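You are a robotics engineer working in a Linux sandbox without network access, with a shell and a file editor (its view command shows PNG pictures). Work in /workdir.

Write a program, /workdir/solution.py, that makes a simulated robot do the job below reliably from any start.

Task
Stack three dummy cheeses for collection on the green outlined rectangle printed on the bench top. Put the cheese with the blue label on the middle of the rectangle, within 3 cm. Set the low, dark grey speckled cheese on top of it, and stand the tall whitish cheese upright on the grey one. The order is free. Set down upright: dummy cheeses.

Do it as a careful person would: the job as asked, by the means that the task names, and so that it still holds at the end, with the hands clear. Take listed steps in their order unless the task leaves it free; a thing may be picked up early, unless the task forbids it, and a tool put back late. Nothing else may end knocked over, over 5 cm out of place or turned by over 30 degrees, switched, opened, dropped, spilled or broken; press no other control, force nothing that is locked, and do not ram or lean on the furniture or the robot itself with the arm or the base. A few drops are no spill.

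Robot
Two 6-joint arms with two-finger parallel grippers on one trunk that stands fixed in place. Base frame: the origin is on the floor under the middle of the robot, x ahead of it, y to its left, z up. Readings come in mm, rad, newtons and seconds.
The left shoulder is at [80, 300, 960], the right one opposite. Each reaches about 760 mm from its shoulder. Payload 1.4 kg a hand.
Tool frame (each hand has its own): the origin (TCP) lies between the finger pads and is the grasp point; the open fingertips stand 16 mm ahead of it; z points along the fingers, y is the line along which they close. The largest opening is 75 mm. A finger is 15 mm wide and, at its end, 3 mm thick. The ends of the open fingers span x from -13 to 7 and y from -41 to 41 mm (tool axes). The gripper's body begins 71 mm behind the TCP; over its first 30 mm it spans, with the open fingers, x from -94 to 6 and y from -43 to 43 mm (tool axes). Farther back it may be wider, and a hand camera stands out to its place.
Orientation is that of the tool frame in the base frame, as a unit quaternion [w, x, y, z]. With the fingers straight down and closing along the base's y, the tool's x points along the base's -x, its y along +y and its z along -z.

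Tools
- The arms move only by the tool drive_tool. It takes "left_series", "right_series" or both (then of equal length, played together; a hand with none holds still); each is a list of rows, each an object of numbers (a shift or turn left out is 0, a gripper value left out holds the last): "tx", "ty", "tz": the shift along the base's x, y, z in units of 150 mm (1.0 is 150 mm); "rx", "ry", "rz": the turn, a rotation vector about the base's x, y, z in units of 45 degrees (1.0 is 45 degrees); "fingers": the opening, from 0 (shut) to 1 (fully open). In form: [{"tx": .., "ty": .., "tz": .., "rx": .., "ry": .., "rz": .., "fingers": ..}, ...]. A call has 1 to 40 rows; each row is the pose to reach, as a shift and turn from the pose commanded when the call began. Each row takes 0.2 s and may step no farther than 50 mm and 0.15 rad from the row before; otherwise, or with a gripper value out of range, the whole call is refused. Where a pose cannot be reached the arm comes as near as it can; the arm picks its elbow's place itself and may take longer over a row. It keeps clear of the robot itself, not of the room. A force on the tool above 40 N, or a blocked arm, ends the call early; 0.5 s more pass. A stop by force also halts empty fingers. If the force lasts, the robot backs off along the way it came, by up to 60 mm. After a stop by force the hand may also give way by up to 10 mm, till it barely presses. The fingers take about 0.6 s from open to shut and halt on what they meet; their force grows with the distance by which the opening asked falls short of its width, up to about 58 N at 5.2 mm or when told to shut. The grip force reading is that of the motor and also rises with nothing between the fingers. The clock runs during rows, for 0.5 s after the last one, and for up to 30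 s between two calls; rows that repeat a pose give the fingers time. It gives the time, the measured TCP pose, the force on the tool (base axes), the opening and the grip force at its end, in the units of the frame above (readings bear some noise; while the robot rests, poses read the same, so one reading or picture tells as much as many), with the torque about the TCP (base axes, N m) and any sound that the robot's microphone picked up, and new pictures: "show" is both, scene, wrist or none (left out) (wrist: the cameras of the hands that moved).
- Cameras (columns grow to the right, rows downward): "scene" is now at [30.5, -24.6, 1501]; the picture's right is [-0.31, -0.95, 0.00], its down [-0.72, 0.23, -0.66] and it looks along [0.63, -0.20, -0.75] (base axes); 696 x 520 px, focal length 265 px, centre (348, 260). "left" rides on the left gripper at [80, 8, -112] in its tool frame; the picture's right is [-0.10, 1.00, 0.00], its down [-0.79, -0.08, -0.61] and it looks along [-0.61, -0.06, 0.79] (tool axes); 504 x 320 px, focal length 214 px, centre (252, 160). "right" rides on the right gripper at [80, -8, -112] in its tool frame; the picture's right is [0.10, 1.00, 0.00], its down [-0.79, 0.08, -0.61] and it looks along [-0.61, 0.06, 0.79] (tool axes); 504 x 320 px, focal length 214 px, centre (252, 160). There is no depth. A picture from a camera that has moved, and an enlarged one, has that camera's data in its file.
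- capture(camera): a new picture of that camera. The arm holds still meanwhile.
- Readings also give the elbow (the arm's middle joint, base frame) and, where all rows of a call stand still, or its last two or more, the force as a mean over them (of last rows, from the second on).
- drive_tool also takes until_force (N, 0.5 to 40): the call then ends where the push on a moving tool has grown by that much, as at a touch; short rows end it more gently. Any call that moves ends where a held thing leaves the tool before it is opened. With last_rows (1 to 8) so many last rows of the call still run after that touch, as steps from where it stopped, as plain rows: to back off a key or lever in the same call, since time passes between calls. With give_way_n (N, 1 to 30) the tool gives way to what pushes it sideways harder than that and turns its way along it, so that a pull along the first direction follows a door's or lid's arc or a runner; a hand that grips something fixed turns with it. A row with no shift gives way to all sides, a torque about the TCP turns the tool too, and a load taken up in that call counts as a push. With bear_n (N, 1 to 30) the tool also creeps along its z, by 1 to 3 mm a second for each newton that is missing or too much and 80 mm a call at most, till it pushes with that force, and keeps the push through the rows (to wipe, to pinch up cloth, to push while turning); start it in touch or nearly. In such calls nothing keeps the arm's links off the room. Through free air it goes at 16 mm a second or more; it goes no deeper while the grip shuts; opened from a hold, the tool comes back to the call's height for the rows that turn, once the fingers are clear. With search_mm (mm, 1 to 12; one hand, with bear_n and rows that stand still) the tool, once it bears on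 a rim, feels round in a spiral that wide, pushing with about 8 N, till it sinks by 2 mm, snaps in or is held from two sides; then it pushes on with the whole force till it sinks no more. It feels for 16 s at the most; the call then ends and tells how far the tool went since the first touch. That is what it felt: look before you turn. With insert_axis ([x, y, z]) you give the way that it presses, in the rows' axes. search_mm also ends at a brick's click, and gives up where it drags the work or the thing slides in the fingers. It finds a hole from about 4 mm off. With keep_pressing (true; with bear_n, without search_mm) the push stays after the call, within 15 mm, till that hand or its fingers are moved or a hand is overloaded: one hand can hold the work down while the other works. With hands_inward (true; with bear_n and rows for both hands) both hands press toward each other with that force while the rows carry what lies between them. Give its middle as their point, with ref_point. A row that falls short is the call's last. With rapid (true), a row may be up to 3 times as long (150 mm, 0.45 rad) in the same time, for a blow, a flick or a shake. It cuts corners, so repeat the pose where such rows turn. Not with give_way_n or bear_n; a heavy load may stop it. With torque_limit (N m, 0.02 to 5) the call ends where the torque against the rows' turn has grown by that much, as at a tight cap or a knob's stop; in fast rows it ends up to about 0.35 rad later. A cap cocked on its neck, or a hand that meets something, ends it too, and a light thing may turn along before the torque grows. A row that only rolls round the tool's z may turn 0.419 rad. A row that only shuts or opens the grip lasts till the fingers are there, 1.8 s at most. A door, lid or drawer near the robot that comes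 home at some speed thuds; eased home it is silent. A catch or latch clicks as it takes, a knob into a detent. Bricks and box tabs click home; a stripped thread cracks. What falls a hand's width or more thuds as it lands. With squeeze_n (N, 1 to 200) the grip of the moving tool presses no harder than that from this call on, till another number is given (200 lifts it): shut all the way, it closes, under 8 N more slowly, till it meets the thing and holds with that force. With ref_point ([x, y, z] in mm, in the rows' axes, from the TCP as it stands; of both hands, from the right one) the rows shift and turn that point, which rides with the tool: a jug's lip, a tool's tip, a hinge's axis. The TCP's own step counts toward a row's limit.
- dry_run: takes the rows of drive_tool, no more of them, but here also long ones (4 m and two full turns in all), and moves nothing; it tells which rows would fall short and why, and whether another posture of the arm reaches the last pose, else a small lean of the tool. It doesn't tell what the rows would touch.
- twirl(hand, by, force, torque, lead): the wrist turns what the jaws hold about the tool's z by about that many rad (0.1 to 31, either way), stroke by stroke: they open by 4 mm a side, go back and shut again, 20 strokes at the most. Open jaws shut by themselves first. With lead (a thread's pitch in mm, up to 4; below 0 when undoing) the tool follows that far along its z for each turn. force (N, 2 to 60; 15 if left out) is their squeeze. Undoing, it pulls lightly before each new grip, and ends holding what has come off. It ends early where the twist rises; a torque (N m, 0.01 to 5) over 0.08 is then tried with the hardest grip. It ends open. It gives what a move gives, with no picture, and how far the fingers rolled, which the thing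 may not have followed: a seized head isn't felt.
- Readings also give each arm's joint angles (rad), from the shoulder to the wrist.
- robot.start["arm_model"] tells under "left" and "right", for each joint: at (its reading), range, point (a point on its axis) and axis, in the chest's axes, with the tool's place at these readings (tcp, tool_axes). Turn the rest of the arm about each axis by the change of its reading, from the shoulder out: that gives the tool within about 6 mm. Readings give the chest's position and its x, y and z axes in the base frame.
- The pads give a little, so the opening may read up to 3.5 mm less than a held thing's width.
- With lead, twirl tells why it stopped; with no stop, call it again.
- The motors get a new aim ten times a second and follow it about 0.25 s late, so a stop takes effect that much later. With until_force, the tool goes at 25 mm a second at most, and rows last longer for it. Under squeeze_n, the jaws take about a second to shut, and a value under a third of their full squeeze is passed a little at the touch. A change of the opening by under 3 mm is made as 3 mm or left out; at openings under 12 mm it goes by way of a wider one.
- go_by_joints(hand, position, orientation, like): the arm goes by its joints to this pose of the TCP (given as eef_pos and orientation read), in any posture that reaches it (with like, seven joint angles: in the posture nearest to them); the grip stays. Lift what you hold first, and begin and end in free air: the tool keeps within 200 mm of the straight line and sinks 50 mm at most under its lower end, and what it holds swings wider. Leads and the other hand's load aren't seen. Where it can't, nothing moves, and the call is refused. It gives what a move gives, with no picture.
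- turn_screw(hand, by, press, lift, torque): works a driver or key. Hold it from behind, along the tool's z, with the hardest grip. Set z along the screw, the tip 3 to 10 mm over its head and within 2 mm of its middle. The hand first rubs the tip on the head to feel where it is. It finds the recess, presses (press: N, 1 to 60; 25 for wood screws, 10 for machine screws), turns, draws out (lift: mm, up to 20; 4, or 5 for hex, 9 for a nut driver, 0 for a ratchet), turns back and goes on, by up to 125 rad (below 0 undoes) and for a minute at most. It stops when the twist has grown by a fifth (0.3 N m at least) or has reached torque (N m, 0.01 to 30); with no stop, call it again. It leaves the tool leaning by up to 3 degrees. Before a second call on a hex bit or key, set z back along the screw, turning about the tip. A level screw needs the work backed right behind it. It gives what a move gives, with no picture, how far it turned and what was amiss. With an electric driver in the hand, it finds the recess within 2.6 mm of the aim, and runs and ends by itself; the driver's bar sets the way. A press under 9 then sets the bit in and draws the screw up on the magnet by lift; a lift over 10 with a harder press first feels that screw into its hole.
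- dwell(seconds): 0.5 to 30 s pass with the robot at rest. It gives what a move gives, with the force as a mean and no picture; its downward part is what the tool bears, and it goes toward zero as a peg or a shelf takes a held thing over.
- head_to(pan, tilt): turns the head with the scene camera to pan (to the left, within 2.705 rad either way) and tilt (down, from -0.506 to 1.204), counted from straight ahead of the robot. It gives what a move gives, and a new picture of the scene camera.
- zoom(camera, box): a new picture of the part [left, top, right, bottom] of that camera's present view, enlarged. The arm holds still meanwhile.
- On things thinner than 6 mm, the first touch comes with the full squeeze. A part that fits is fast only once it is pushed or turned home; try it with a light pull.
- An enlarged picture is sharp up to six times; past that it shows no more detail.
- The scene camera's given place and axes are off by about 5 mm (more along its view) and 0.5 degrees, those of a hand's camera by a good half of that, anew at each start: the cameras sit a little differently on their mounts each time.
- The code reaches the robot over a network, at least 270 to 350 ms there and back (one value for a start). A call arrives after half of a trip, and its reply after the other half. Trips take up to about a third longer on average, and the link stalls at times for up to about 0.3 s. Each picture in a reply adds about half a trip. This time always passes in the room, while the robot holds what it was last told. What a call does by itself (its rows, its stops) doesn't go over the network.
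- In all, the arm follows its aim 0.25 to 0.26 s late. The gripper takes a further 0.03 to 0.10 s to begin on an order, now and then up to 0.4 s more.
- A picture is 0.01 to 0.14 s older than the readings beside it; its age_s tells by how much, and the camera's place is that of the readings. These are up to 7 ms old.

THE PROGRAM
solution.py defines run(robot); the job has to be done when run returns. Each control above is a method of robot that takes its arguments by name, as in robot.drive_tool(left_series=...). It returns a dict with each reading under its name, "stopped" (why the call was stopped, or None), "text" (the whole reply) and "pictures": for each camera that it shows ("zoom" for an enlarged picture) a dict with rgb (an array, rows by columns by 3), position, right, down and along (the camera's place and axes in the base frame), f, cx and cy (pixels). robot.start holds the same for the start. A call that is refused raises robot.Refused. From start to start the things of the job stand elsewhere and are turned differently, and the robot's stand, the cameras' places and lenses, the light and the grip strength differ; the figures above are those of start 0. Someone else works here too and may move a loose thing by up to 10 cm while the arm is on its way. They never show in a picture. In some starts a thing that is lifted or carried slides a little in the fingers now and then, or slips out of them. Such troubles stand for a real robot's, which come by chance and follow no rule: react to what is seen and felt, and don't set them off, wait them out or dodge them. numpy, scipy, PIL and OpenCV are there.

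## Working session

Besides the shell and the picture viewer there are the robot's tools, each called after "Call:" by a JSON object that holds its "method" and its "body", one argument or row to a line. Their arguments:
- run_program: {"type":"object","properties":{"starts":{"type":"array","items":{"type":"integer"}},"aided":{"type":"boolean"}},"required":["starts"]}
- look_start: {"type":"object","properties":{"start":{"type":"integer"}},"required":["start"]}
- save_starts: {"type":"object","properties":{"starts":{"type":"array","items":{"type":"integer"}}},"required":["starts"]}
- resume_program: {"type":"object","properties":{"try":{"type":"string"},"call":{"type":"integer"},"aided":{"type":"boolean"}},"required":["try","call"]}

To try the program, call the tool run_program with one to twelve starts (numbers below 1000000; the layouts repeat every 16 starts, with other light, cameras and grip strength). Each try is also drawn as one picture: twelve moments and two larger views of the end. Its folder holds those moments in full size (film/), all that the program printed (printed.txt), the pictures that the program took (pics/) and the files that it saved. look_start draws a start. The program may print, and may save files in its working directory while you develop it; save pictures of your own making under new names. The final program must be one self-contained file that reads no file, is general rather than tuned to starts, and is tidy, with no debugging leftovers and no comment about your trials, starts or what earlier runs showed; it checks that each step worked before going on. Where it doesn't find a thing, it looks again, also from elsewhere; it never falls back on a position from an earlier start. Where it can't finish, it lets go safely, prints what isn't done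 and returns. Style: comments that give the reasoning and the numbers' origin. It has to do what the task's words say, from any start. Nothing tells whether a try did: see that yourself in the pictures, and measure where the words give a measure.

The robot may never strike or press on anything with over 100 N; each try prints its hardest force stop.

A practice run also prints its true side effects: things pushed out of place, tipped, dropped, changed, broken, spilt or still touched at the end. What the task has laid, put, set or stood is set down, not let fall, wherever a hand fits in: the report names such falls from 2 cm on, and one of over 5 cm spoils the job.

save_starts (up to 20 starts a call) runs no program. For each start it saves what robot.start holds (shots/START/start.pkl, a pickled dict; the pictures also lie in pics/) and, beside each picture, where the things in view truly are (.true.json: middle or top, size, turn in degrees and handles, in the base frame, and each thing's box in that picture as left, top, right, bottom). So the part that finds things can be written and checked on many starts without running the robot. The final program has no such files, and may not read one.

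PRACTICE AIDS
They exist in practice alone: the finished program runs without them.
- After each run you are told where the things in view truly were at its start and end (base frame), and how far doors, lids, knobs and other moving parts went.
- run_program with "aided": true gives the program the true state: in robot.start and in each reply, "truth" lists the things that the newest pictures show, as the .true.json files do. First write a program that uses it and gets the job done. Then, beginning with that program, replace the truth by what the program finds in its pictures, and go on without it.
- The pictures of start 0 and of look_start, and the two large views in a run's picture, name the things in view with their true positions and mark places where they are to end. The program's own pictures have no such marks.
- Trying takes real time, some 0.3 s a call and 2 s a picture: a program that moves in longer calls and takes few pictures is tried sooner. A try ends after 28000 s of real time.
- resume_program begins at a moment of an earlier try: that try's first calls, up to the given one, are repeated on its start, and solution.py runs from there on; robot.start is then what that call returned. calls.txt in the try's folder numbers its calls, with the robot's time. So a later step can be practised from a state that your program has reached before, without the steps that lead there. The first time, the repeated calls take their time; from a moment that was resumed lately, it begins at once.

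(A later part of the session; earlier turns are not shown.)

```bash
cd /workdir/dev; cat src/b_cheese.py
```

```text
# ----------------------------------------------------------------- cheeses

def barrel(side):
    """Points on a round body, from (radius, height over its middle) along its side."""
    radius, height = np.array(side, float).T[..., None, None]
    return (radius * heading(np.linspace(0, 2 * np.pi, 32, endpoint=False)) + height * UP).reshape(-1, 3)


# The dummies' sizes in mm. grip is the TCP's height over the base: a little over the middle, so that
# a cheese hangs level and the fingertips stay over its base. The sides were fitted to outlines in pictures.
Kind = collections.namedtuple("Kind", "name radius height grip side")
BLUE = Kind("blue-labelled", 30, 36, 22, ((29, -19.4), (30.7, -14), (30.7, -4), (29, 8), (26.5, 14.7), (14, 18)))
GREY = Kind("grey", 31, 34, 22, ((30, -18.8), (31.6, -14), (31.6, -5), (30, 6), (28.2, 12), (25, 15.2)))
TALL = Kind("tall", 26, 58, 35, ((25, -30.4), (26.7, -25), (26.7, -9), (25.2, 11), (23, 24.3), (17, 28.4)))
STACK = (BLUE, GREY, TALL)
SHOULDER = 12.0  # the radius to which a cheese's top edge is rounded


class Cheese:
    """An upright cheese at a place. match is the share of its outline that a picture bore out."""

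    def __init__(self, kind, middle, match=0.0):
        self.kind, self.middle, self.match = kind, np.array(middle, float), match
        self.radius = kind.radius
        self.base, self.top = self.middle[2] + np.array([-0.5, 0.5]) * kind.height
        self.skin = self.middle + barrel(kind.side)

    def moved(self, by, match=0.0):
        return Cheese(self.kind, self.middle + by, match)

    def distance(self, point):
        """How far a point (or several) lies from the cheese's axis."""
        return np.linalg.norm((point - self.middle)[..., :2], axis=-1)

    def gap(self, points):
        """How far some points lie from the cheese's side or top; below 0, how far inside."""
        beside, above = self.distance(points) - self.radius + SHOULDER, points[..., 2] - self.top + SHOULDER
        return np.where((beside > 0) & (above > 0), np.hypot(beside, above), np.maximum(beside, above)) - SHOULDER

    def is_over(self, other):
        return self.distance(other.middle) < other.radius and self.base > other.middle[2]

    def in_line(self, eye, point):
        """Whether an eye sees a point nearer to this cheese's middle than it could see another's."""
        return np.linalg.norm(np.cross(unit(point - eye), self.middle - eye)) < 22

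    def silhouette(self, view):
        return cv2.convexHull(view.pixel(self.skin).astype(np.float32))[:, 0]

    def rim(self, view, count=64):
        """Evenly spread pixels on the silhouette, and the way out of it at each."""
        corners = self.silhouette(view)
        corners = np.r_[corners, corners[:1]]
        along = np.r_[0, np.cumsum(np.linalg.norm(np.diff(corners, axis=0), axis=1))]
        places = np.linspace(0, along[-1], count, endpoint=False)
        pixels = np.stack([np.interp(places, along, values) for values in corners.T], -1)
        return pixels, unit(np.roll(pixels, -1, 0) - np.roll(pixels, 1, 0))[:, ::-1] * [1, -1]

    def mask(self, view):
        blank = np.zeros(view.rgb.shape[:2], np.uint8)
        return cv2.fillConvexPoly(blank, np.rint(self.silhouette(view)).astype(np.int32), 1)

    def unhidden(self, view, others):
        """The part of a picture in which no other cheese can hide this one."""
        hidden = np.zeros(view.rgb.shape[:2], np.uint8)
        for other in others:
            if np.linalg.norm(other.middle - view.at) < np.linalg.norm(self.middle - view.at):
                hidden |= other.mask(view)
        return 1 - cv2.dilate(hidden, disc(4 * view.scale(self.middle)))


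# Edges are looked for on lines across the expected outline, at these millimetres from it.
ACROSS_STEP = 0.4
ACROSS = ACROSS_STEP * np.arange(-75, 76)
# A cheese's true outline scores 0.3 to 0.7, bare bench under 0.2, and a wrong kind's outline under 0.35.
GOOD_MATCH, SURE_MATCH = 0.24, 0.38


def wrinkles_in(light, scale, width):
    """How fast the log of the light changes, per mm, in the direction in which it changes least within a width.

    Wrinkles slope every way, whereas straight lines and edges give nothing.
    """
    down, right = np.gradient(scale * light)
    xx, yy, xy = (blur(product, width * scale) for product in (right * right, down * down, right * down))
    return np.sqrt(np.maximum((xx + yy) / 2 - np.hypot((xx - yy) / 2, xy), 0))


def band_mean(values, start, end, lines=1):
    """For each place on those lines, the mean of some values from start to end mm farther out, over so many lines."""
    size = (lines, round((end - start) / ACROSS_STEP) + 1)
    return np.roll(ndimage.uniform_filter(values, size, mode="wrap"), -round((start + end) / 2 / ACROSS_STEP), 1)


def rind_edges(view, unhidden, cheese):
    """How much each place across an outline looks like the rind's end: an edge, wrinkled inside, plain outside.

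    That holds in any light, whereas a cheese may look darker or paler than the bench.
    """
    scale = view.scale(cheese.middle)
    if view.layers is None:
        light = blur(np.log(view.rgb + 15), max(0.8, 0.35 * scale))
        grey = light.mean(-1)
        # Colour counts threefold, as shadows have none.
        view.layers = np.dstack([3 * light - 2 * grey[..., None], wrinkles_in(grey, scale, 1)]).astype(np.float32)
    pixels, outward = cheese.rim(view)
    lines = pixels[:, None] + scale * ACROSS[:, None] * outward[:, None]
    aside = 0.8 * scale * outward[:, None, ::-1] * [1, -1]
    strip = np.mean([cv2.remap(view.layers, (lines + side * aside).astype(np.float32), None, cv2.INTER_LINEAR,
                               borderMode=cv2.BORDER_REPLICATE) for side in (-1, 0, 1)], 0)
    hue, wrinkles = strip[..., 0] - strip[..., 1], strip[..., 3]
    slope = np.sqrt((np.gradient(strip[..., :3], ACROSS_STEP, axis=1) ** 2).mean(-1))
    # The hue varies by under 0.25 on a rind; the green lines and the trays are off by over 0.5.
    rind_hued = np.clip(2 - np.abs(hue - np.median(hue[:, ACROSS < -14])) / 0.25, 0, 1)
    # The smoothest parts of a rind have about 0.4 of its usual wrinkles; the cameras' grain gives 0.004.
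    wrinkled = 2 * band_mean(wrinkles, -2.4, -2.4, 3) / max(0.4 * np.median(wrinkles[:, ACROSS < -5]), 0.007) - 1
    inside = np.clip(wrinkled, 0, 1) * band_mean(rind_hued, -0.8, -0.8)
    outside = band_mean(slope * ndimage.minimum_filter1d(rind_hued, 7, axis=1), 1.6, 4.0)
    peak = slope / (ndimage.maximum_filter1d(slope, 7, axis=1) + 1e-6)
    # True edges change the light by over 3 % a millimetre.
    edges = peak * inside * np.maximum(slope - outside, 0) / (slope + outside + 0.03)
    seen = view.holds(pixels, 4 * scale) & (sample(unhidden, pixels) > 0)
    return pixels, outward, edges * seen[:, None], seen


def trace_ring(edges):
    """The smooth closed line within 5 mm of the expected outline that gathers most edge: (offsets, strengths)."""
    near = np.abs(ACROSS) <= 5
    offsets, count = ACROSS[near], len(edges)
    gains = edges[:, near] - 0.006 * offsets ** 2
    bends = 0.15 * (offsets[:, None] - offsets) ** 2
    totals, sources = np.zeros(len(offsets)), []
    # Twice round, keeping the middle, so that the line has no loose ends.
    for gain in np.r_[gains, gains]:
        sources.append((totals - bends).argmax(1))
        totals = (totals - bends).max(1) + gain
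    line = [totals.argmax()]
    for source in sources[:0:-1]:
        line.append(source[line[-1]])
    line = np.roll(line[::-1][count // 2:count // 2 + count], count // 2)
    return offsets[line], np.maximum(gains[np.arange(count), line], 0)


def fit_cheese(view, cheese, others, height_known=False):
    """Find a cheese within 14 mm, across the view, of where it is expected. Size or height gives its distance."""
    scale, height = view.scale(cheese.middle), cheese.middle[2]
    unhidden = cheese.unhidden(view, others)

    _, outward, edges, _ = rind_edges(view, unhidden, cheese)
    edges = ndimage.gaussian_filter1d(edges, 3, axis=1)
    sight = unit(cheese.middle - view.at)
    level = unit(np.cross(sight, UP))
    shifts = grid(*[np.arange(-14, 15)] * 2) @ [level, np.cross(sight, level)]
    offsets = (view.pixel(cheese.middle + shifts) - view.pixel(cheese.middle)) @ outward.T / scale
    places = np.searchsorted(ACROSS[:-1], offsets + np.array([-1.5, 0, 1.5])[:, None, None])
    cheese = cheese.moved(shifts[edges[np.arange(len(edges)), places].sum(-1).max(0).argmax()])

    for _ in range(2):
        pixels, outward, edges, seen = rind_edges(view, unhidden, cheese)
        offsets, strengths = trace_ring(edges)
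        extent = (pixels * outward).sum(1) + offsets * view.scale(cheese.middle)

        def misses(shift):
            return ((view.pixel(cheese.skin + shift) @ outward.T).max(0) - extent) / scale

        def errors(shift):
            # The small pull toward no change only matters where most of the outline is hidden.
            return np.r_[np.sqrt(strengths) * misses(shift), 0.01 * shift,
                         height_known * (cheese.middle[2] + shift[2] - height)]

        shift = least_squares(errors, np.zeros(3), loss="soft_l1", f_scale=0.7).x
        borne_out = (strengths / (1 + (misses(shift) / 1.5) ** 4))[seen]
        if len(borne_out) < 20:
            return cheese.moved(0.0)
        # A wrong shape can follow most of an outline, so the weakest fifth counts as much as the whole.
        weakest = ndimage.uniform_filter1d(borne_out, 13, mode="wrap").min()
        cheese = cheese.moved(shift, (borne_out.mean() + weakest) / 2)
    return cheese


def label_blue(rgb):
    """Where a picture has the label's strong blue."""
    red, green, blue = np.moveaxis(rgb, -1, 0)
    return (blue > 1.5 * red + 10) & (blue > 1.25 * green + 10)


def wrinkled_patches(view, bare):
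    """Cheese-sized patches of pale, wrinkled surface in a head picture, each as bench points behind it.

    bare holds points of the bare bench, which show its colour and the camera's grain.
    """
    scale, bench, bare = view.scale(bare.mean(0)), bare[0, 2], view.pixel(bare)
    wrinkle = wrinkles_in(np.log(blur(view.rgb.mean(-1), 0.7 * scale) + 15), scale, 3)
    tone = np.log(blur(view.rgb, 2 * scale) + 15)
    tone -= [np.median(sample(tone[..., channel], bare)) for channel in range(3)]
    # The cheeses reach 0.01 to 0.09. Trays are more strongly coloured, arms and drawers darker.
    rind = (wrinkle > max(0.007, 2.5 * np.median(sample(wrinkle, bare)))) & (np.ptp(tone, axis=-1) < 0.42)
    cover = blur((rind & (tone.mean(-1) > -1.0) | label_blue(view.rgb)).astype(np.float32), 4 * scale) > 0.5
    # The smallest cheese is 26 mm from middle to rim; lettering and handles are thinner.
    depth = ndimage.distance_transform_edt(cv2.morphologyEx(cover.astype(np.uint8), cv2.MORPH_CLOSE, disc(14 * scale)))
    depth *= (blur(tone.mean(-1), 13 * scale) > -0.65) / scale
    labels, count = ndimage.label(depth > 19)
    patches = [[] for _ in range(count)]
    while depth.max() > 19:
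        column, row = cv2.minMaxLoc(depth)[3]
        patches[labels[row, column] - 1].append((column, row))
        cv2.circle(depth, (column, row), int(18 * scale), 0, -1)
    return [view.on_level(np.array(pixels), bench) for pixels in patches if pixels]


def colours_of(view, cheese, others):
    """A cheese's yellowness (log of red and green over blue), and its shares of label and of other strong colour."""
    inner = cv2.erode(cheese.mask(view), disc(4 * view.scale(cheese.middle))) & cheese.unhidden(view, others)
    rgb = view.rgb[inner > 0]
    if len(rgb) < 50:
        return 0.0, 0.0, 1.0
    red, green, blue = np.log(rgb + 15).T
    label = label_blue(rgb)
    return np.percentile((red + green) / 2 - blue, 70), label.mean(), np.mean(
        ~label & (np.abs(red - green - np.median(red - green)) > 0.17))


# The ways in which the cheeses can stand on one another, from the top down.
PILES = [pile for count in (1, 2, 3) for pile in itertools.permutations(STACK, count) if TALL not in pile[1:]]


def fit_pile(view, kinds, behind, others):
    """The pile of these kinds that stands before a bench point, as (cheese, yellowness); None if it doesn't."""
    pile, yellows = [], []
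    for index, kind in enumerate(kinds):
        level = behind[2] + sum(lower.height for lower in kinds[index:]) - kind.height / 2
        guess = np.r_[pile[-1].middle[:2], level] if pile else view.on_level(view.pixel(behind), level)
        seen = fit_cheese(view, Cheese(kind, guess), pile + others, height_known=bool(pile))
        # The top one's size gives its height to about 4 mm, which tells the storey; the storey then gives it exactly.
        if seen.match < GOOD_MATCH or abs(seen.middle[2] - level) > 17:
            return None
        cheese = Cheese(kind, view.on_level(view.pixel(seen.middle), level), seen.match)
        yellow, label, foreign = colours_of(view, cheese, pile + others)
        # Where nothing covers it, the label fills 9 to 20 % of its cheese.
        if foreign > 0.06 or not (pile[-1].is_over(cheese) if pile else (label > 0.03) == (kind is BLUE)):
            return None
        pile, yellows = pile + [cheese], yellows + [yellow]
    return list(zip(pile, yellows))


def piles_in(view, patch):
    """The piles that may stand in a patch. The surest may hide part of another, so the rest is searched again."""
    piles, known = [], []
    while new := [pile for behind in patch for kinds in PILES
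                  if len(kinds) + len(known) <= 3 and (pile := fit_pile(view, kinds, behind, known))]:
        piles += new
        known += [cheese for cheese, _ in max(new, key=lambda pile: sum(cheese.match for cheese, _ in pile))]
        patch = [behind for behind in patch if not any(cheese.in_line(view.at, behind) for cheese in known)]
    return piles


def choose_piles(piles, eye):
    """The three cheeses by kind, from the piles that best explain what an eye sees; None unless all show."""
    def clash(one, other):
        """Whether two piles claim the same part of the picture, or of the bench (beyond 6 mm of error)."""
        return any(a.in_line(eye, b.middle) or a.distance(b.middle) < a.radius + b.radius - 6
                   for a, _ in one for b, _ in other)

    best, most = None, 0.0
    for choice in (choice for count in (1, 2, 3) for choice in itertools.combinations(piles, count)):
        members = sum(choice, [])
        yellow = {cheese.kind: value for cheese, value in members}
        if not len(members) == len(yellow) == 3:
            continue
        # Whatever the light, the labelled cheese is yellower than the other two by 0.09 or more.
        # That names a covered one, and keeps the unlabelled yellow cheeses from passing for grey or white.
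        contrast = yellow[BLUE] - max(yellow[GREY], yellow[TALL])
        worth = sum(cheese.match for cheese, _ in members) + 2 * contrast
        if contrast > 0.05 and worth > most and not any(clash(*pair) for pair in itertools.combinations(choice, 2)):
            best, most = {cheese.kind: cheese for cheese, _ in members}, worth
    return best
```

```bash
cd /workdir/dev; cat src/c_hand.py src/d_plan.py
```

```text
# ------------------------------------------------------------------- hands
# A pose is [x, y, z, azimuth, lean]: the fingers close along a level line and point toward the
# azimuth, leaning up from straight down. Straight down, the arms would not reach the cheeses.

def attitude(poses):
    """The tool's axes, as columns, at a pose (or several)."""
    return turn(poses[..., 3:4] * UP) @ turn((np.pi - poses[..., 4:5]) * [0, 1, 0])


def pose_of(place, axes):
    _, across, along = axes.T
    azimuth = np.arctan2(-across[0], across[1])
    return np.r_[place, azimuth, np.arctan2(along @ heading(azimuth), -along[2])]


def shifted(poses, by):
    moved = np.array(poses, float)
    moved[..., :3] += by
    return moved


def backed_off(poses, distance):
    """A pose drawn back along the fingers."""
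    return shifted(poses, -distance * attitude(poses)[..., 2])


# The edge of an open finger as its camera sees it, up the inside, over the tip and down the
# outside (tool axes; traced from hand pictures).
FINGER_EDGE = np.array([(-33.5, 38.5, -20), (-19.5, 37.8, -3), (-5.5, 37.5, 13), (6, 37.8, 16), (6.5, 39.7, 16),
                        (7.5, 42.5, -2), (7.5, 46.4, -17.6), (7.5, 53, -32), (7.5, 59.8, -49)])


def finger_offset(views):
    """How far the dark, open fingers seem from their true place, in views given in tool axes."""
    legs = np.diff(FINGER_EDGE, axis=0)
    points = (FINGER_EDGE[:-1] + np.linspace(0.1, 0.9, 4)[:, None, None] * legs).reshape(-1, 3)
    ways = np.tile(unit(legs), (4, 1))
    points, ways = np.r_[points, points * [1, -1, 1]], np.r_[ways, ways * [-1, 1, -1]]

    def contrast(view, offsets):
        out = 1.2 * unit(view.pixel(points + ways) - view.pixel(points))[:, ::-1] * [1, -1]
        light = np.log(blur(view.rgb.max(-1), 0.7) + 20)
        pixels = view.pixel(points + offsets[:, None])
        return np.tanh(2 * (sample(light, pixels + out) - sample(light, pixels - out))).sum(1)

    best = np.zeros(3)
    for steps in (np.arange(-11, 12), np.arange(-1, 1.1, 0.25)):
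        offsets = best + grid(steps, steps, steps)
        best = offsets[sum(contrast(view, offsets) for view in views).argmax()]
    return best


# Friction holds a loaded hand anywhere from 0 to 20 mm under its aim, and that changes on the way.
RISING_LAG = 12.0


class Trouble(Exception):
    """A step did not work."""


class Hand:
    """One arm, driven in the frame in which the head camera sees the bench."""

    def __init__(self, robot, side):
        self.robot, self.side = robot, side
        self.foot = np.array([*robot.start["arm_model"][side]["point"][0][:2], 0.0])
        self.shoulder_z = robot.start["chest position"][2]
        self.reply = robot.start
        # What calibration finds: the true tool is the read one turned by twist (tool axes) and
        # moved by drift (base axes); the true camera is the given one moved by mount (tool axes).
        self.twist, self.drift, self.mount = np.eye(3), np.zeros(3), np.zeros(3)
        self.calibrated, self.finger_views = False, []
        # Rows count from the commanded pose, which the soft joints trail by some millimetres.
        self.aim = self.read()
        self.trim = np.zeros(3)
        self.load = None  # the cheese last gripped, counted from the TCP: ahead, aside and up
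        self.failed_picks = []

    def read(self):
        w, x, y, z = self.reply[self.side + "_orientation"]
        return np.array(self.reply[self.side + "_eef_pos"], float), Rotation.from_quat([x, y, z, w]).as_matrix()

    def opening(self):
        return self.reply[self.side + "_opening"]

    def tcp(self):
        return self.read()[0] + self.drift

    def axes(self):
        return self.read()[1] @ self.twist

    def pose(self):
        return pose_of(self.tcp(), self.axes())

    def aimed_pose(self):
        """The pose that, if asked for, leaves the command as it is."""
        return pose_of(self.aim[0] + self.drift - self.trim, self.aim[1] @ self.twist)

    def holds(self):
        """Whether the opening fits the load: it reads 1 to 4 mm under the width, less if gripped off the middle."""
        # After a slip, the fingers may have shut again on the top of the cheese where it landed.
        slipped = "left the tool" in (self.reply.get("stopped") or "")
        return -12 < self.opening() - 2 * self.load.radius < 4 and not slipped

    def load_at(self, pose):
        """The held cheese with the hand at a pose, if it hasn't shifted in the fingers."""
        return Cheese(self.load.kind, pose[:3] + turn(pose[3] * UP) @ self.load.middle)

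    def bearing(self, point):
        return np.arctan2(point[1] - self.foot[1], point[0] - self.foot[0])

    def reach_left(self, poses):
        """Millimetres to spare at each pose, before the arm is straight or a wrist joint at its end.

        From robot.start["arm_model"]: the TCP lies at (43.2, 0, 166.5) from where the last two axes
        cross, that point 74 mm from the wrist's pitch axis, the shoulder 20 mm out from the foot;
        upper arm and forearm are 264 and 252.2 mm long, the forearm cranked by 0.24 rad.
        """
        tool = attitude(poses) @ self.twist.T
        cross = poses[..., :3] - self.drift - tool @ [43.2, 0, 166.5] - self.foot - self.shoulder_z * UP
        out = unit(cross * [1, 1, 0])
        side = np.cross(UP, out)
        swing = (tool[..., 2] * side).sum(-1)
        link = unit(tool[..., 2] - swing[..., None] * side)
        hinge = np.cross(side, link)
        roll = np.arctan2((hinge * tool[..., 1]).sum(-1), (hinge * tool[..., 0]).sum(-1))
        wrist = cross - 74 * link - 20 * out
        stretch = np.linalg.norm(wrist, axis=-1)
        forearm = (np.arctan2((wrist * out).sum(-1), wrist[..., 2]) + 0.24
                   + np.arccos(np.clip((stretch ** 2 + 252.2 ** 2 - 264 ** 2) / (2 * 252.2 * stretch), -1, 1)))
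        pitch = np.pi - np.arctan2((link * out).sum(-1), -link[..., 2]) - forearm
        joints = np.min([1.536 - np.abs(pitch), 1.2 - np.abs(np.arcsin(swing)), 2.059 - np.abs(roll)], 0)
        return np.minimum(516 - stretch, 150 * joints)

    def drive(self, rows, **options):
        self.reply = self.robot.drive_tool(**{self.side + "_series": rows}, **options)
        if self.reply["stopped"]:
            # After a stop, the robot counts from the measured pose instead.
            self.aim, self.trim = self.read(), np.zeros(3)
        return self.reply["stopped"]

    def follow(self, path, step=40.0):
        """Go through poses by straight legs, at most step mm a row. Tells why it stopped early, if so."""
        path = shifted(np.atleast_2d(path), self.trim)
        # Past its reach the arm would end at another command than the one given, so keep 3 mm inside.
        path = shifted(path, np.clip(self.reach_left(path) - 3, -20, 0)[:, None] * heading(self.bearing(path.T)))
        place, axes = self.aim
        aims = []
        for goal, goal_axes in zip(path[:, :3] - self.drift, attitude(path) @ self.twist.T):
            rotation = Rotation.from_matrix(goal_axes @ axes.T).as_rotvec()
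            count = int(max(np.linalg.norm(goal - place) / step, np.linalg.norm(rotation) / 0.13)) + 1
            aims += [(place + part * (goal - place), turn(part * rotation) @ axes)
                     for part in np.arange(1, count + 1) / count]
            place, axes = goal, goal_axes
        for first in range(0, len(aims), 38):
            chunk = aims[first:first + 38]
            rows = [np.r_[(place - self.aim[0]) / 150,
                          Rotation.from_matrix(axes @ self.aim[1].T).as_rotvec(degrees=True) / 45]
                    for place, axes in [self.aim] + chunk + chunk[-1:]]
            # The soft arm swings once in about three rows, and friction would hold it where it has
            # overshot to. A mean over three rows starts and stops it without a swing.
            rows = ndimage.uniform_filter1d(np.array(rows), 3, axis=0, mode="nearest")
            if stopped := self.drive([dict(zip(("tx", "ty", "tz", "rx", "ry", "rz"), row.tolist())) for row in rows]):
                return stopped
            self.aim = chunk[-1]
        return None

    def move(self, path, step=40.0):
        """Go through free air, and make sure of having got there."""
        stopped = self.follow(path, step)
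        miss = np.linalg.norm(self.tcp() - np.atleast_2d(path)[-1, :3])
        if stopped:
            raise Trouble(f"a move was {stopped.split(';')[0]}")
        if miss > 20 + RISING_LAG:
            raise Trouble(f"the {self.side} hand ended {miss:.0f} mm from its goal")

    def creep(self, path):
        """Go through poses a call at a time, aiming each past its goal by what friction left of the last."""
        for pose in np.atleast_2d(path):
            self.move(pose, 15)
            miss = pose[:3] - self.tcp()
            # With a load, a rising arm trails by up to 20 mm.
            self.trim = np.clip(self.trim + 0.8 * miss, -12, [12, 12, 24])
        return miss @ turn(pose[3] * UP)

    def settle(self, pose, within):
        """Creep to a pose, till it is within so many mm (ahead, aside, up). Gives what is still missing."""
        for _ in range(4):
            miss = self.creep(pose)
            if np.all(np.abs(miss) < within):
                break
        return miss

    def rise(self, pose):
        """Get at least as high as a pose, aimed so that the hand stays about that high on a level way."""
        for lag in RISING_LAG * np.array([1.0, 1.5, 2.0]):
            self.trim[2] = lag
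            self.move(pose, 15)
            if self.tcp()[2] > pose[2] - 5:
                return
        raise Trouble(f"the {self.side} hand did not rise far enough")

    def touch_down(self, height):
        """Lower a held thing till it is borne, which is expected at some height of the TCP; then ease the push.

        Friction swamps the force reading, so the touch shows by the hand no longer following. The arm
        is soft, about 0.35 N a millimetre: each step past the touch adds about 1 N.
        """
        stalls = 0
        # Down to 35 mm past that: the arm's lag and the steps that show the touch.
        for _ in np.arange(self.tcp()[2], height - 35, -2.5):
            before = self.tcp()[2]
            if self.follow(shifted(self.aimed_pose(), -2.5 * UP)):
                return
            stalls = stalls + 1 if before - self.tcp()[2] < 1.2 else 0
            # Friction stalls a step too, so a touch that comes early has to last.
            gap = self.tcp()[2] - height
            if stalls >= (1 if gap < 4 else 2 if gap < 8 else 8):
                self.follow(shifted(self.aimed_pose(), 2 * stalls * UP))
                return
        raise Trouble(f"the {self.side} hand found nothing to set its cheese on")

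    def fingers(self, opening, **options):
        self.drive([{"fingers": opening}], **options)

    def note_fingers(self):
        """Keep a picture of the open fingers; several, with different backgrounds, show their whole edge."""
        place, axes = self.read()
        picture = self.robot.capture(camera=self.side)["pictures"][self.side]
        self.finger_views.append(View(picture).correct(axes.T, place, -place))

    def look(self, points):
        """An enlarged picture of some points by this hand's camera, with the camera put where it truly is."""
        place, axes = self.read()
        in_tool = (points - self.tcp()) @ self.axes() - self.mount
        view = View(zoom(self.robot, self.side, self.finger_views[-1], in_tool))
        view.at = view.at + axes @ self.mount
        return view.correct(axes @ self.twist @ axes.T, place, self.drift)

    def sight(self, cheeses, others):
        """Where some cheeses seem to be from this hand, each within about 20 mm of where it is expected."""
        view = self.look(around(np.vstack([cheese.skin for cheese in cheeses]), 17))
        starts = grid((-9, 0, 9), (-9, 0, 9)) @ view.axes[:2]
        found = []
        for cheese in cheeses:
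            rest = found + cheeses[len(found) + 1:] + others
            fits = [fit_cheese(view, cheese.moved(start), rest) for start in starts]
            # Of two outlines that fit about as well, the nearer is the likelier.
            found.append(max(fits, key=lambda fit: fit.match - 0.005 * np.linalg.norm(fit.middle - cheese.middle)))
        return found

    def weighed(self, shift, point):
        """A shift seen at a point, less a third of it along the sight, where a size gives it only to 2 or 3 mm."""
        sight = unit(point - self.tcp() - self.axes() @ self.finger_views[-1].at)
        return shift - sight * (sight @ shift) / 3

    def calibrate(self, mark_axes, mark):
        """With the rectangle in sight: fix the camera by the fingers, then the hand by the rectangle."""
        self.twist, self.drift = np.eye(3), np.zeros(3)
        self.note_fingers()
        self.mount = -finger_offset(self.finger_views)
        place, axes = self.read()
        close = self.look(around(mark + OUTLINE @ mark_axes.T, 30))
        share, seen_axes, seen = sight_outline(close, mark_axes, mark, place)
        error = mark_axes @ seen_axes.T
        drift = mark + error @ (place - seen) - place
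        # Parts of three sides at least, and errors within twice what the arms are said to have.
        if share > 0.55 and np.linalg.norm(drift) < 35 and Rotation.from_matrix(error).magnitude() < np.radians(12):
            self.twist, self.drift, self.calibrated = axes.T @ error @ axes, drift, True
        return self.calibrated


# ---------------------------------------------------------------- planning

def hand_balls():
    """The open hand as balls (x, y, z, radius; tool axes), from the robot's description.

    The camera is a 24 mm cube behind its lens, on a stalk. When the hand leans it hangs
    underneath, 136 mm behind the TCP, and is what limits the lean near the bench.
    """
    def chain(first, last, count):
        return np.linspace(first, last, count)

    half = np.r_[chain((3, 40, 12, 4), (0, 44, -20, 7), 5), chain((-2, 47, -35, 10), (-6, 51, -69, 13), 3),
                 chain((-10, 40, 8, 4), (-80, 51, -69, 13), 6), chain((-10, 15, -86, 18), (-10, 45, -86, 18), 2),
                 [(85, 8, -118, 15)]]
    middle = np.r_[chain((70, 0, -121, 13), (0, 0, -121, 13), 5), chain((-43, 0, -110, 38), (-43, 0, -190, 38), 3)]
    return np.r_[half, half * [1, -1, 1, 1], middle]


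HAND_BALLS = hand_balls()
CAMERA_BALL = HAND_BALLS[HAND_BALLS[:, 0].argmax()]
# The ways to grip: the lean, and how much higher than usual and how far short of the cheese's axis the TCP is.
# The last three take it by the fingertips, which leaves the camera room to lean farther and reaches 30 mm more.
GRIPS = np.array([(lean, 0, 0) for lean in range(34, 62, 2)] + [(53, 5, 8), (55.5, 9, 9), (58, 13, 10)])
LEANS, HIGHER, SHORT = np.radians(GRIPS[:, 0]), GRIPS[:, 1], GRIPS[:, 2]
SWINGS = np.radians(np.arange(-60, 61, 10))  # of the fingers, off the line from the arm's foot
SPARE_REACH = 10.0   # room for the trims and for what the hand camera corrects
LOOK_BACK = 100.0    # from this far back along the fingers the hand camera sees a cheese whole
CLOSE_LOOK = 45.0    # this far back the fingertips are still clear of the cheese, were it 14 mm aside
DETOUR_COST = 35.0   # a second move is worth about this many millimetres of missing room
CARRY_GAP = 16.0     # under a carried cheese: enough for the hand's error, and harmless if it slips
LEAST_ROOM = 3.0     # between the open hand and a cheese that it is not to touch
MOST_NUDGE = 14.0    # a finger's thickness and the jaws' spare width: enough to part cheeses that touch


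def balls_at(poses):
    return poses[..., None, :3] + HAND_BALLS[:, :3] @ np.swapaxes(attitude(poses), -1, -2)


def hand_room(poses, others):
    """The least gap, at each pose, between the hand and some cheeses; below 0, how far they overlap."""
    balls = balls_at(poses)
    room = np.full(poses.shape[:-1], np.inf)
    for other in others:
        room = np.minimum(room, (other.gap(balls) - HAND_BALLS[:, 3]).min(-1))
    return room


def sight_room(poses, others, bench):
    """By how much the camera, coming to each pose, sees past other cheeses to the middle of one on the bench there."""
    tool = attitude(poses)
    eye = backed_off(poses, CLOSE_LOOK)[:, :3] + tool @ (CAMERA_BALL[:3] * [1, 0, 1])
    middle = poses[:, :3] * [1, 1, 0] + (bench + BLUE.grip) * UP
    # To 12 mm either side of it, so that over two thirds of its width show.
    lines = np.linspace(eye, [middle + side * tool[..., 1] for side in (-12, 12)], 16)
    room = np.full(len(poses), np.inf)
    for other in others:
        same_pile = other.distance(middle) < 1.5 * other.radius
        room = np.minimum(room, np.where(same_pile, np.inf, other.gap(lines).min((0, 1))))
    return room


def run_up(poses, others):
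    """Where the last stretch to a grip begins: back along the fingers, with their tips just clear of the cheese.

    Where a neighbour leaves no room, it lies back on the level, so that a finger nudges the
    neighbour aside instead of coming down on it.
    """
    tight = hand_room(poses, others)[..., None] < LEAST_ROOM
    return np.where(tight, shifted(poses, -45 * heading(poses[..., 3])), backed_off(poses, 28))


def camera_room(poses, bench):
    return poses[..., 2] + attitude(poses)[..., 2, :] @ CAMERA_BALL[:3] - CAMERA_BALL[3] - bench


def clear_heights(path, others, margin, load=None):
    """How high the TCP has to be along a path, to pass over the cheeses that come within a margin.

    load is the held cheese's (radius, depth under the TCP).
    """
    parts, radii = balls_at(path), HAND_BALLS[:, 3]
    depths = path[:, None, 2] - parts[..., 2] + radii
    if load:
        parts, radii = np.hstack([parts, path[:, None, :3]]), np.r_[radii, load[0]]
        depths = np.c_[depths, np.full(len(path), load[1])]
    heights = np.zeros(len(path))
    for other in others:
        gaps = other.distance(parts) - other.radius - radii
        # A cheese that is taken from beside another need not rise in order to draw away from it.
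        near = gaps < (np.minimum(margin, gaps[0] - 1) if load else margin)
        heights = np.maximum(heights, (near * (other.top + depths + CARRY_GAP)).max(1))
    return heights


def straight(start, goal, step):
    """Poses at most a step apart; turning counts at the camera's distance from the TCP."""
    length = max(np.linalg.norm((goal - start)[:3]), 140 * np.abs(goal - start)[3:].max())
    return np.linspace(start, goal, int(length / step) + 2)


def route(start, goal, others):
    """A straight way for the empty hand, raised wherever it passes near a cheese."""
    path = straight(start, goal, 25)
    # 55 mm to the side covers one step of the path and the corner that the trailing arm cuts.
    path[:, 2] = np.maximum(path[:, 2], clear_heights(path, others, 55) + RISING_LAG)
    return np.vstack([path, goal])


def carry_legs(start, goal, others, bench, load):
    """The way for a held cheese as level legs, which the hand joins by rising or sinking on the spot.

    The cheese stays just over the bench, except where it or the hand has to pass over another.
    """
    path = straight(start, goal, 5)
    lowest = bench + load[1] + CARRY_GAP
    # Rise three steps early, as a rising hand wanders by some millimetres; never dip between two rises.
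    need = ndimage.maximum_filter1d(clear_heights(path, others, 12, load), 7)
    need = np.minimum(np.maximum.accumulate(need), np.maximum.accumulate(need[::-1])[::-1])
    # Three heights do: over the bench, over a cheese, and a little raised for the camera's sake.
    high = ndimage.binary_dilation(need > lowest + 20, iterations=2)
    path[:, 2] = np.select([high, need > lowest], [need.max(), need[~high].max(initial=lowest)], lowest)
    return np.split(path, np.flatnonzero(np.diff(path[:, 2])) + 1)


def pose_cost(hand, poses, others, bench, least_room):
    """How awkward it is to come down along the fingers to each pose and rise from it; inf if it can't be."""
    way_in = [backed_off(poses, LOOK_BACK), backed_off(poses, CLOSE_LOOK), run_up(poses, others)]
    reach = np.min([hand.reach_left(station) for station in way_in + [poses]], 0)
    to_lift = np.minimum(reach, hand.reach_left(shifted(poses, (CARRY_GAP + RISING_LAG) * UP)))
    # A nudge could topple the tall cheese.
    clear = np.min([hand_room(station, others) for station in way_in]
                   + [hand_room(poses, [other for other in others if other.kind is TALL])], 0)
    room = np.minimum(clear, hand_room(poses, others))
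    under, sight = camera_room(poses, bench), sight_room(poses, others, bench)
    # Where a grip has failed on a cheese that is still there, another direction is the better bet.
    failures = sum(np.all(np.abs(poses - pick)[:, :4] < [15, 15, 15, 0.4], 1) for pick in hand.failed_picks)
    # Each gap costs what it lacks of about twice the hand's usual error.
    cost = (np.maximum(22 - to_lift, 0) + 2 * np.maximum(22 - room, 0) + 1.5 * np.maximum(24 - under, 0)
            + np.maximum(12 - sight, 0) + 2 * DETOUR_COST * (failures + (room < LEAST_ROOM)))
    possible = (reach > SPARE_REACH) & (clear > LEAST_ROOM) & (room > least_room) & (under > 9) & (sight > 0)
    return np.where(possible, cost, np.inf)


def leaves_free(cheese, hand, pick, place, bench):
    """Whether a cheese leaves room for both ends of another's move, even if it is set down 10 mm off."""
    return np.isfinite(pose_cost(hand, np.array([pick, place]), [cheese], bench, LEAST_ROOM + 10)).all()


def grip_costs(hand, kind, middles, others, bench, least_room):
    """For a cheese at each of some places, and for each way to grip: the best pose of the hand, and its cost."""
    poses = np.zeros((len(middles), len(GRIPS), len(SWINGS), 5))
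    poses[..., 3] = hand.bearing(middles.T)[:, None, None] + SWINGS
    poses[..., 4] = LEANS[:, None]
    poses[..., :3] = middles[:, None, None] - SHORT[:, None, None] * heading(poses[..., 3])
    poses[..., 2] += kind.grip + HIGHER[:, None] - kind.height / 2
    costs = pose_cost(hand, poses.reshape(-1, 5), others, bench, np.repeat(least_room, len(GRIPS) * len(SWINGS)))
    costs = costs.reshape(poses.shape[:3]) + 15 * np.abs(SWINGS) + 2 * DETOUR_COST * (SHORT[:, None] > 0)
    return costs.min(2), np.take_along_axis(poses, costs.argmin(2)[..., None, None], 2)[:, :, 0]


def way_cost(hand, pick, place, others, bench, load):
    """How high a cheese has to be carried, and so how far it would fall if it slipped; inf if out of reach."""
    way = np.vstack(carry_legs(pick, place, others, bench, load))
    if hand.reach_left(way).min() < 0:
        return np.inf
    # Height that the goal itself asks for counts less.
    return np.maximum(way[:, 2, None] - CARRY_GAP - [bench + load[1], place[2]], 0).mean(0) @ [0.1, 0.4]


def plan_move(hands, cheese, goals, spots, others, bench):
    """The moves, each (hand, pick pose, place pose), that bring a cheese to one of some goals, or [].

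    The lean is the same at both ends of a move, so that the cheese stays level. Where no hand can
    do both ends well with one lean, the cheese goes by way of a free spot on the bench.
    """
    middles = np.vstack([cheese.middle, goals, spots])
    ends = np.arange(1, 1 + len(goals))
    # Only picking up may nudge a neighbour.
    least_room = np.r_[-MOST_NUDGE, np.full(len(middles) - 1, LEAST_ROOM)]
    costs, poses = map(np.array, zip(*(grip_costs(hand, cheese.kind, middles, others, bench, least_room)
                                       for hand in hands)))

    def best_move(start, targets):
        """(cost, [move]) from one of the middles to the best of some others."""
        lengths = np.linalg.norm(middles[targets] - middles[start], axis=1)
        totals = costs[:, [start]] + costs[:, targets] + 0.02 * lengths[:, None]
        least, best = np.inf, []
        # Ways are slow to rate, so only those between the best ends are.
        for which, target, grip in np.transpose(np.unravel_index(np.argsort(totals, axis=None)[:40], totals.shape)):
            if totals[which, target, grip] >= least:
                break
            hand, pick, place = hands[which], poses[which, start, grip], poses[which, targets[target], grip]
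            load = cheese.radius + SHORT[grip], cheese.kind.grip + HIGHER[grip]
            cost = totals[which, target, grip] + way_cost(hand, pick, place, others, bench, load)
            if cost < least:
                least, best = cost, [(hand, pick, place)]
        return least, best

    least, best = best_move(0, ends)
    for spot in range(1 + len(goals), len(middles)):
        (there, first), (onward, second) = best_move(0, [spot]), best_move(spot, ends)
        if there + onward + DETOUR_COST < least:
            least, best = there + onward + DETOUR_COST, first + second
    return best
```

```bash
cd /workdir/dev; cat src/e_job.py
```

```text
# -------------------------------------------------------------------- head

class Head:
    """The scene camera. Its first sight of the rectangle, set level, is the frame for the whole job."""

    # Pan and tilt: at the bench ahead, then, to look again, to either side and nearer.
    GAZES = ((0.0, 0.82), (0.4, 0.82), (-0.4, 0.82), (0.0, 1.05))

    def __init__(self, robot):
        self.robot = robot
        self.whole = self.mark = self.mark_axes = None
        self.correction = np.eye(3), np.zeros(3)

    def look(self, points):
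        return View(zoom(self.robot, "scene", self.whole, points)).correct(*self.correction)

    def overview(self):
        """The part of the view that holds the arms' reach, enlarged: the whole view misses thin lines."""
        half = 0.21 * np.array(self.whole.rgb.shape[1::-1])
        return self.look(self.whole.at + 800 * self.whole.ray(self.whole.centre + [-half, half]))

    def turn_to(self, gaze):
        """Turn the head and fix its camera by the rectangle. Tells whether the rectangle showed."""
        self.correction = np.eye(3), np.zeros(3)
        self.whole = View(self.robot.head_to(pan=gaze[0], tilt=gaze[1])["pictures"]["scene"])
        axes, middle = search_outline(self.overview())[1:] if self.mark is None else (self.mark_axes, self.mark)
        close = self.look(around(middle + OUTLINE @ axes.T, 15))
        share, axes, middle = fit_outline(close, green_ink(close, close.scale(middle)), axes, middle)
        # Parts of three sides at least, lying level within 4 degrees.
        if share < 0.55 or axes[2, 2] < np.cos(np.radians(4)):
            return False
        if self.mark is None:
            self.mark, self.mark_axes = middle, turn(np.arctan2(axes[1, 0], axes[0, 0]) * UP)
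        self.correction = self.mark_axes @ axes.T, middle, self.mark - middle
        self.whole.correct(*self.correction)
        return True

    def cheeses(self, feet):
        """The three cheeses by kind, or None: each wrinkled patch near the arms' feet gets a close look."""
        patches = wrinkled_patches(self.overview(), self.mark + 0.7 * OUTLINE @ self.mark_axes.T)
        # The arms reach 700 mm, and the bench behind a cheese lies up to 40 mm farther.
        patches = [patch[np.linalg.norm((patch[:, None] - feet)[..., :2], axis=-1).min(1) < 740] for patch in patches]
        piles, found = [], None
        for patch in sorted(filter(len, patches), key=lambda patch: np.linalg.norm(patch.mean(0) - self.mark))[:8]:
            # The cheeses lie between the bench and the camera, so their own size is margin enough.
            view = self.look(around(patch, 45))
            piles += piles_in(view, patch)
            found = choose_piles(piles, view.at)
            if found and all(cheese.match > SURE_MATCH for cheese in found.values()):
                break
        return found


# --------------------------------------------------------------------- job

SQUEEZE = 20.0     # newtons: many times a dummy's weight, a third of the full grip
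HAND_ERROR = 24.0  # the most that a calibrated hand is off by; a cheese that seems farther off has moved
ON_MARK = 20.0     # the task allows 30 mm; the rest is for the camera's error
ON_CHEESE = 10.0   # a third of a cheese's radius, so that the stack stands firm
ELBOW_ROOM = 95.0  # between two cheeses' middles, for a finger to pass between them
CROWDED = 80.0     # nearer than this they hinder each other; the 15 mm between the two allow for errors
MOST_MOVES = 14    # three do when all goes well


class Job:
    """Looks, makes the one move that is due, and looks again, till the stack is seen to stand."""

    def __init__(self, robot):
        self.robot = robot
        self.head = Head(robot)
        self.hands = [Hand(robot, "right"), Hand(robot, "left")]
        self.cheeses = {}
        self.bench = None
        self.footing = []  # places known to be bench top

    def do(self):
        if not any(self.head.turn_to(gaze) for gaze in Head.GAZES):
            raise Trouble("the green rectangle was not found")
        self.bench = self.head.mark[2]
        self.footing += list(self.head.mark + OUTLINE @ self.head.mark_axes.T)
        for hand in self.hands:
            self.prepare(hand)
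        if not any(hand.calibrated for hand in self.hands):
            raise Trouble("neither hand's camera found the rectangle")
        for _ in range(MOST_MOVES):
            self.survey()
            if not self.misplaced():
                return
            self.transfer(*self.next_move())
        self.survey()
        if self.misplaced():
            raise Trouble("too many moves went wrong")

    def park(self, hand, height=170.0):
        """Go to where the hand is clear of the cheeses, the other arm and the head's view."""
        lean = np.radians(45 + 0.15 * (height - 170))
        hand.trim = np.zeros(3)
        hand.move(route(hand.pose(), np.r_[hand.foot + [400, 0, self.bench + height], 0, lean], self.cheeses.values()))

    def prepare(self, hand):
        """Bring a hand up from before the bench, and calibrate it over the rectangle."""
        hand.move(shifted(hand.pose(), max(self.bench + 60 - hand.tcp()[2], 0) * UP))
        hand.note_fingers()
        self.park(hand)
        hand.note_fingers()
        azimuth = hand.bearing(self.head.mark)
        # From these distances and heights the rectangle lies between the fingers and the picture's edge.
        for back, height, lean in ((170, 175, 33), (140, 200, 28), (210, 220, 36)):
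            pose = np.r_[self.head.mark - back * heading(azimuth) + height * UP, azimuth, np.radians(lean)]
            nearer = pose + np.arange(40)[:, None] * np.r_[-5 * heading(azimuth) - 2 * UP, 0, 0.008]
            hand.move(nearer[np.argmax(hand.reach_left(nearer) > 10)])
            if hand.calibrate(self.head.mark_axes, self.head.mark):
                break
        self.park(hand)

    def survey(self):
        """Find the three cheeses; if need be with the hands lifted out of the view, and the head turned."""
        feet = [hand.foot for hand in self.hands]
        found = self.head.cheeses(feet)
        if not found:
            for hand in self.hands:
                self.park(hand, 280)
            looks = (self.head.cheeses(feet) for gaze in Head.GAZES if self.head.turn_to(gaze))
            found = next(filter(None, looks), None)
        if not found:
            self.cheeses = {}
            raise Trouble("the three cheeses could not all be found standing")
        self.cheeses = found
        self.footing += [cheese.middle for cheese in found.values() if cheese.base < self.bench + 5]

    def goal(self, kind):
        """Where a cheese's middle belongs, as the one under it stands now."""
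        if kind is BLUE:
            return self.head.mark + kind.height / 2 * UP
        under = self.cheeses[STACK[STACK.index(kind) - 1]]
        return np.r_[under.middle[:2], under.top + kind.height / 2]

    def misplaced(self):
        """The kinds still to be stacked, from the bottom up."""
        for storey, kind in enumerate(STACK):
            allowed = ON_MARK if kind is BLUE else ON_CHEESE
            if kind not in self.cheeses or np.linalg.norm(self.cheeses[kind].middle - self.goal(kind)) > allowed:
                return STACK[storey:]
        return ()

    def others(self, cheese):
        return [other for other in self.cheeses.values() if other.kind is not cheese.kind]

    def free_spots(self, cheese):
        """Places for a cheese's middle, well inside what is known to be bench, that are in nothing's way."""
        # The rectangle is printed square to the bench's edges, so a box square to it round the known places is bench.
        known = (self.footing - self.head.mark) @ self.head.mark_axes[:, :2]
        spots = grid(*[np.arange(-400, 401, 20)] * 2, [cheese.kind.height / 2])
        free = np.all((spots[:, :2] > known.min(0) + 12) & (spots[:, :2] < known.max(0) - 12), 1)
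        spots = self.head.mark + spots @ self.head.mark_axes.T
        for other in self.others(cheese):
            free &= other.distance(spots) > ELBOW_ROOM
        if cheese.kind is not BLUE:
            free &= np.linalg.norm((spots - self.head.mark)[:, :2], axis=1) > ELBOW_ROOM
        return spots[free & (cheese.distance(spots) > 30)]

    def plan(self, cheese, goals, without=None):
        """The moves to one of some goals, as plan_move gives them; if so asked, as though another cheese were gone."""
        others = [other for other in self.others(cheese) if other is not without]
        if not goals or any(other.is_over(cheese) for other in others):
            return []
        hands = [hand for hand in self.hands if hand.calibrated]
        return plan_move(hands, cheese, goals, self.free_spots(cheese), others, self.bench)

    def next_move(self):
        """(cheese, hand, pick pose, place pose): the next cheese to its place, or what hinders that aside."""
        cheeses = [self.cheeses[kind] for kind in STACK]
        storey = STACK.index(self.misplaced()[0])
        stacked, due, later = cheeses[:storey], cheeses[storey], cheeses[storey + 1:]
        goal = self.goal(due.kind)
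        in_the_way = [other for other in later if other.is_over(due) or other.distance(goal) < CROWDED]
        if not in_the_way and (moves := self.plan(due, [goal])):
            return due, *moves[0]
        # Taking the stack's top cheese off again is the last resort.
        for other in (in_the_way or later) + stacked[-1:]:
            freed = self.plan(due, [goal], without=other)
            if freed or in_the_way or other.distance(due.middle) < CROWDED:
                spots = [spot for spot in self.free_spots(other)
                         if all(leaves_free(Cheese(other.kind, spot), *move, self.bench) for move in freed)]
                if moves := self.plan(other, spots):
                    return other, *moves[0]
        raise Trouble(f"no hand can bring the {due.kind.name} cheese to its place")

    def transfer(self, cheese, hand, pick, place):
        """One move. Even if it fails, it ends with the cheese set down and the hand parked."""
        others, depth = self.others(cheese), None
        try:
            depth = self.grasp(hand, cheese, pick, others)
            self.carry(hand, depth, place, others)
            self.set_down(hand, place, others)
        except (Trouble, self.robot.Refused) as trouble:
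            print(f"Looking again, because {trouble}.")
            if depth is None:
                hand.failed_picks.append(pick)
            elif hand.holds():
                self.put_back(hand, depth, pick, others)
        self.withdraw(hand)

    def put_back(self, hand, depth, pick, others):
        """Set a held cheese down where it came from or, failing that, where it is."""
        try:
            self.carry(hand, depth, pick, others)
            self.set_down(hand, pick, others)
        except (Trouble, self.robot.Refused):
            if hand.holds():
                # Every way lies over the bench, so the cheese is down after this even if no touch is felt.
                with contextlib.suppress(Trouble):
                    hand.touch_down(self.bench + depth)

    def withdraw(self, hand):
        """Let go and leave along the fingers, so that they brush nothing."""
        if hand.opening() < 70:
            hand.fingers(1.0)
        hand.move(backed_off(hand.aimed_pose(), LOOK_BACK), 15)
        self.park(hand)

    def grasp(self, hand, cheese, pick, others):
        """Come down on a cheese, steering by the hand's camera, and grip it. Gives its depth under the TCP."""
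        kind, base, last_stretch = cheese.kind, cheese.base, run_up(pick, others) - pick
        hand.move(route(hand.pose(), backed_off(pick, LOOK_BACK), others + [cheese]))
        # The hand's error changes little on the way down.
        for back, allowed in ((LOOK_BACK, HAND_ERROR), (CLOSE_LOOK, HAND_ERROR / 2)):
            if back < LOOK_BACK:
                hand.creep([backed_off(pick, (LOOK_BACK + back) / 2), backed_off(pick, back)])
            seen, = hand.sight([cheese], others)
            shift = hand.weighed(seen.middle - cheese.middle, cheese.middle)
            if seen.match < GOOD_MATCH or np.linalg.norm(shift) > allowed:
                raise Trouble(f"the {kind.name} cheese is not where it was")
            cheese, pick = cheese.moved(shift), shifted(pick, shift)
        # The open jaws have 6 mm to spare on either side.
        hand.settle(pick + last_stretch, (6, 2, 6))
        miss = hand.creep([pick + 0.4 * last_stretch, pick])
        if np.linalg.norm(miss) > 4 and np.linalg.norm(hand.creep(pick)) > 5:
            raise Trouble(f"the fingers did not get down beside the {kind.name} cheese")
        hand.fingers(0.0, squeeze_n=SQUEEZE)
        hand.load = Cheese(kind, (cheese.middle - pick[:3]) @ turn(pick[3] * UP))
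        if not hand.holds():
            raise Trouble(f"the fingers did not close on the {kind.name} cheese")
        return hand.tcp()[2] - base

    def carry(self, hand, depth, goal, others):
        """Bring the held cheese to just over a pose. The hand goes on only once it has truly risen."""
        kind, slid = hand.load.kind, 0.0
        load = kind.radius + hand.load.middle[0], depth
        for leg in carry_legs(hand.aimed_pose(), goal, others, self.bench, load):
            hand.rise(shifted(leg[0], slid * UP))
            if leg[0, 2] - depth > self.bench + GREY.height:
                # Before passing over another cheese, see whether this one has slid down in the fingers.
                expected = hand.load_at(hand.pose())
                seen, = hand.sight([expected], others)
                slid = np.clip(expected.base - seen.base, 0, 20) if seen.match > GOOD_MATCH else 10.0
                if slid > 4:
                    hand.rise(shifted(leg[0], slid * UP))
            hand.move(shifted(leg[-1], slid * UP), 20)
            if not hand.holds():
                raise Trouble(f"the {kind.name} cheese slipped")

    def set_down(self, hand, place, others):
        """Line the held cheese up with its place by the hand's camera, and lower it till it is borne."""
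        spot = hand.load_at(place).middle - hand.load.kind.height / 2 * UP
        under = [other for other in others if other.distance(spot) < 5 and abs(other.top - spot[2]) < 5]
        beside = [other for other in others if other.distance(spot) > 1.5 * other.radius]
        held = hand.load_at(hand.pose())
        for gap in (9.0, 4.0):
            # Seen in one picture, the two cheeses share the hand's error, which so drops out.
            seen, *below = hand.sight([held] + under, beside)
            if seen.match > GOOD_MATCH:
                held = held.moved(hand.weighed(seen.middle - held.middle, held.middle))
            for lower in below:
                shift = hand.weighed(lower.middle - under[0].middle, lower.middle)
                if lower.match < GOOD_MATCH or np.linalg.norm(shift) > HAND_ERROR:
                    raise Trouble(f"the {lower.kind.name} cheese is not where it was")
                under, spot = [under[0].moved(shift)], spot + shift
            before = hand.tcp()
            place = np.r_[before + spot - np.r_[held.middle[:2], held.base], place[3:]]
            hand.settle(shifted(place, gap * UP), (3, 2, 5))
            held = held.moved(hand.tcp() - before)
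        hand.touch_down(place[2])


def run(robot):
    job = Job(robot)
    try:
        job.do()
    except (Trouble, robot.Refused) as trouble:
        print(f"Not done, because {trouble}. Not seen in place: the "
              + ", the ".join(kind.name for kind in job.misplaced()) + " cheese.")
```

```bash
cd /workdir; ls runs | tail -20; ls runs/023_start111 runs/023_start111/film; cat runs/023_start111/printed.txt; sed -n 85,135p runs/023_start111/calls.txt | cut -c1-220
```

```text
018_start54
018_start62
019_start49
019_start52
019_start53
019_start62
020_start49
021_start55
022_start65
022_start66
022_start69
022_start76
023_start108
023_start109
023_start110
023_start111
023_start112
023_start113
023_start114
023_start115
runs/023_start111:
calls.txt
film
film.png
pics
printed.txt
solution.py

runs/023_start111/film:
00_0s.png
01_13s.png
02_39s.png
03_59s.png
04_77s.png
05_101s.png
06_134s.png
07_160s.png
08_191s.png
09_228s.png
10_286s.png
11_327s.png
Looking again, because the grey cheese is not where it was.
Looking again, because a move was stopped in row 5 (right hand): the held thing left the tool.
Looking again, because a move was stopped in row 8 (right hand): the held thing left the tool.
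85 158.0 s drive_tool
86 160.2 s drive_tool
87 162.1 s drive_tool
88 163.7 s drive_tool
89 165.5 s drive_tool
90 165.9 s zoom
91 170.4 s drive_tool
92 171.9 s drive_tool
93 174.5 s drive_tool
94 177.8 s drive_tool
95 178.2 s zoom
96 178.9 s zoom
97 180.5 s zoom
98 182.5 s zoom
99 188.7 s drive_tool
100 189.1 s zoom
101 191.2 s drive_tool
102 193.1 s drive_tool
103 193.4 s zoom
104 195.5 s drive_tool
105 197.2 s drive_tool
106 198.7 s drive_tool
107 201.0 s drive_tool
108 202.8 s drive_tool
109 204.3 s drive_tool
110 206.2 s drive_tool
111 206.5 s zoom
112 209.4 s drive_tool
113 209.8 s zoom
114 211.8 s drive_tool
115 213.3 s drive_tool
116 213.6 s zoom
117 215.7 s drive_tool
118 217.2 s drive_tool
119 218.9 s drive_tool
120 220.4 s drive_tool
121 221.7 s drive_tool
122 224.3 s drive_tool
123 227.6 s drive_tool
124 228.0 s zoom
125 228.7 s zoom
126 231.8 s zoom
127 236.9 s drive_tool
128 237.3 s zoom
129 239.4 s drive_tool
130 241.1 s drive_tool
131 241.5 s zoom
132 243.6 s drive_tool
133 245.2 s drive_tool
134 246.7 s drive_tool
135 249.5 s drive_tool
```

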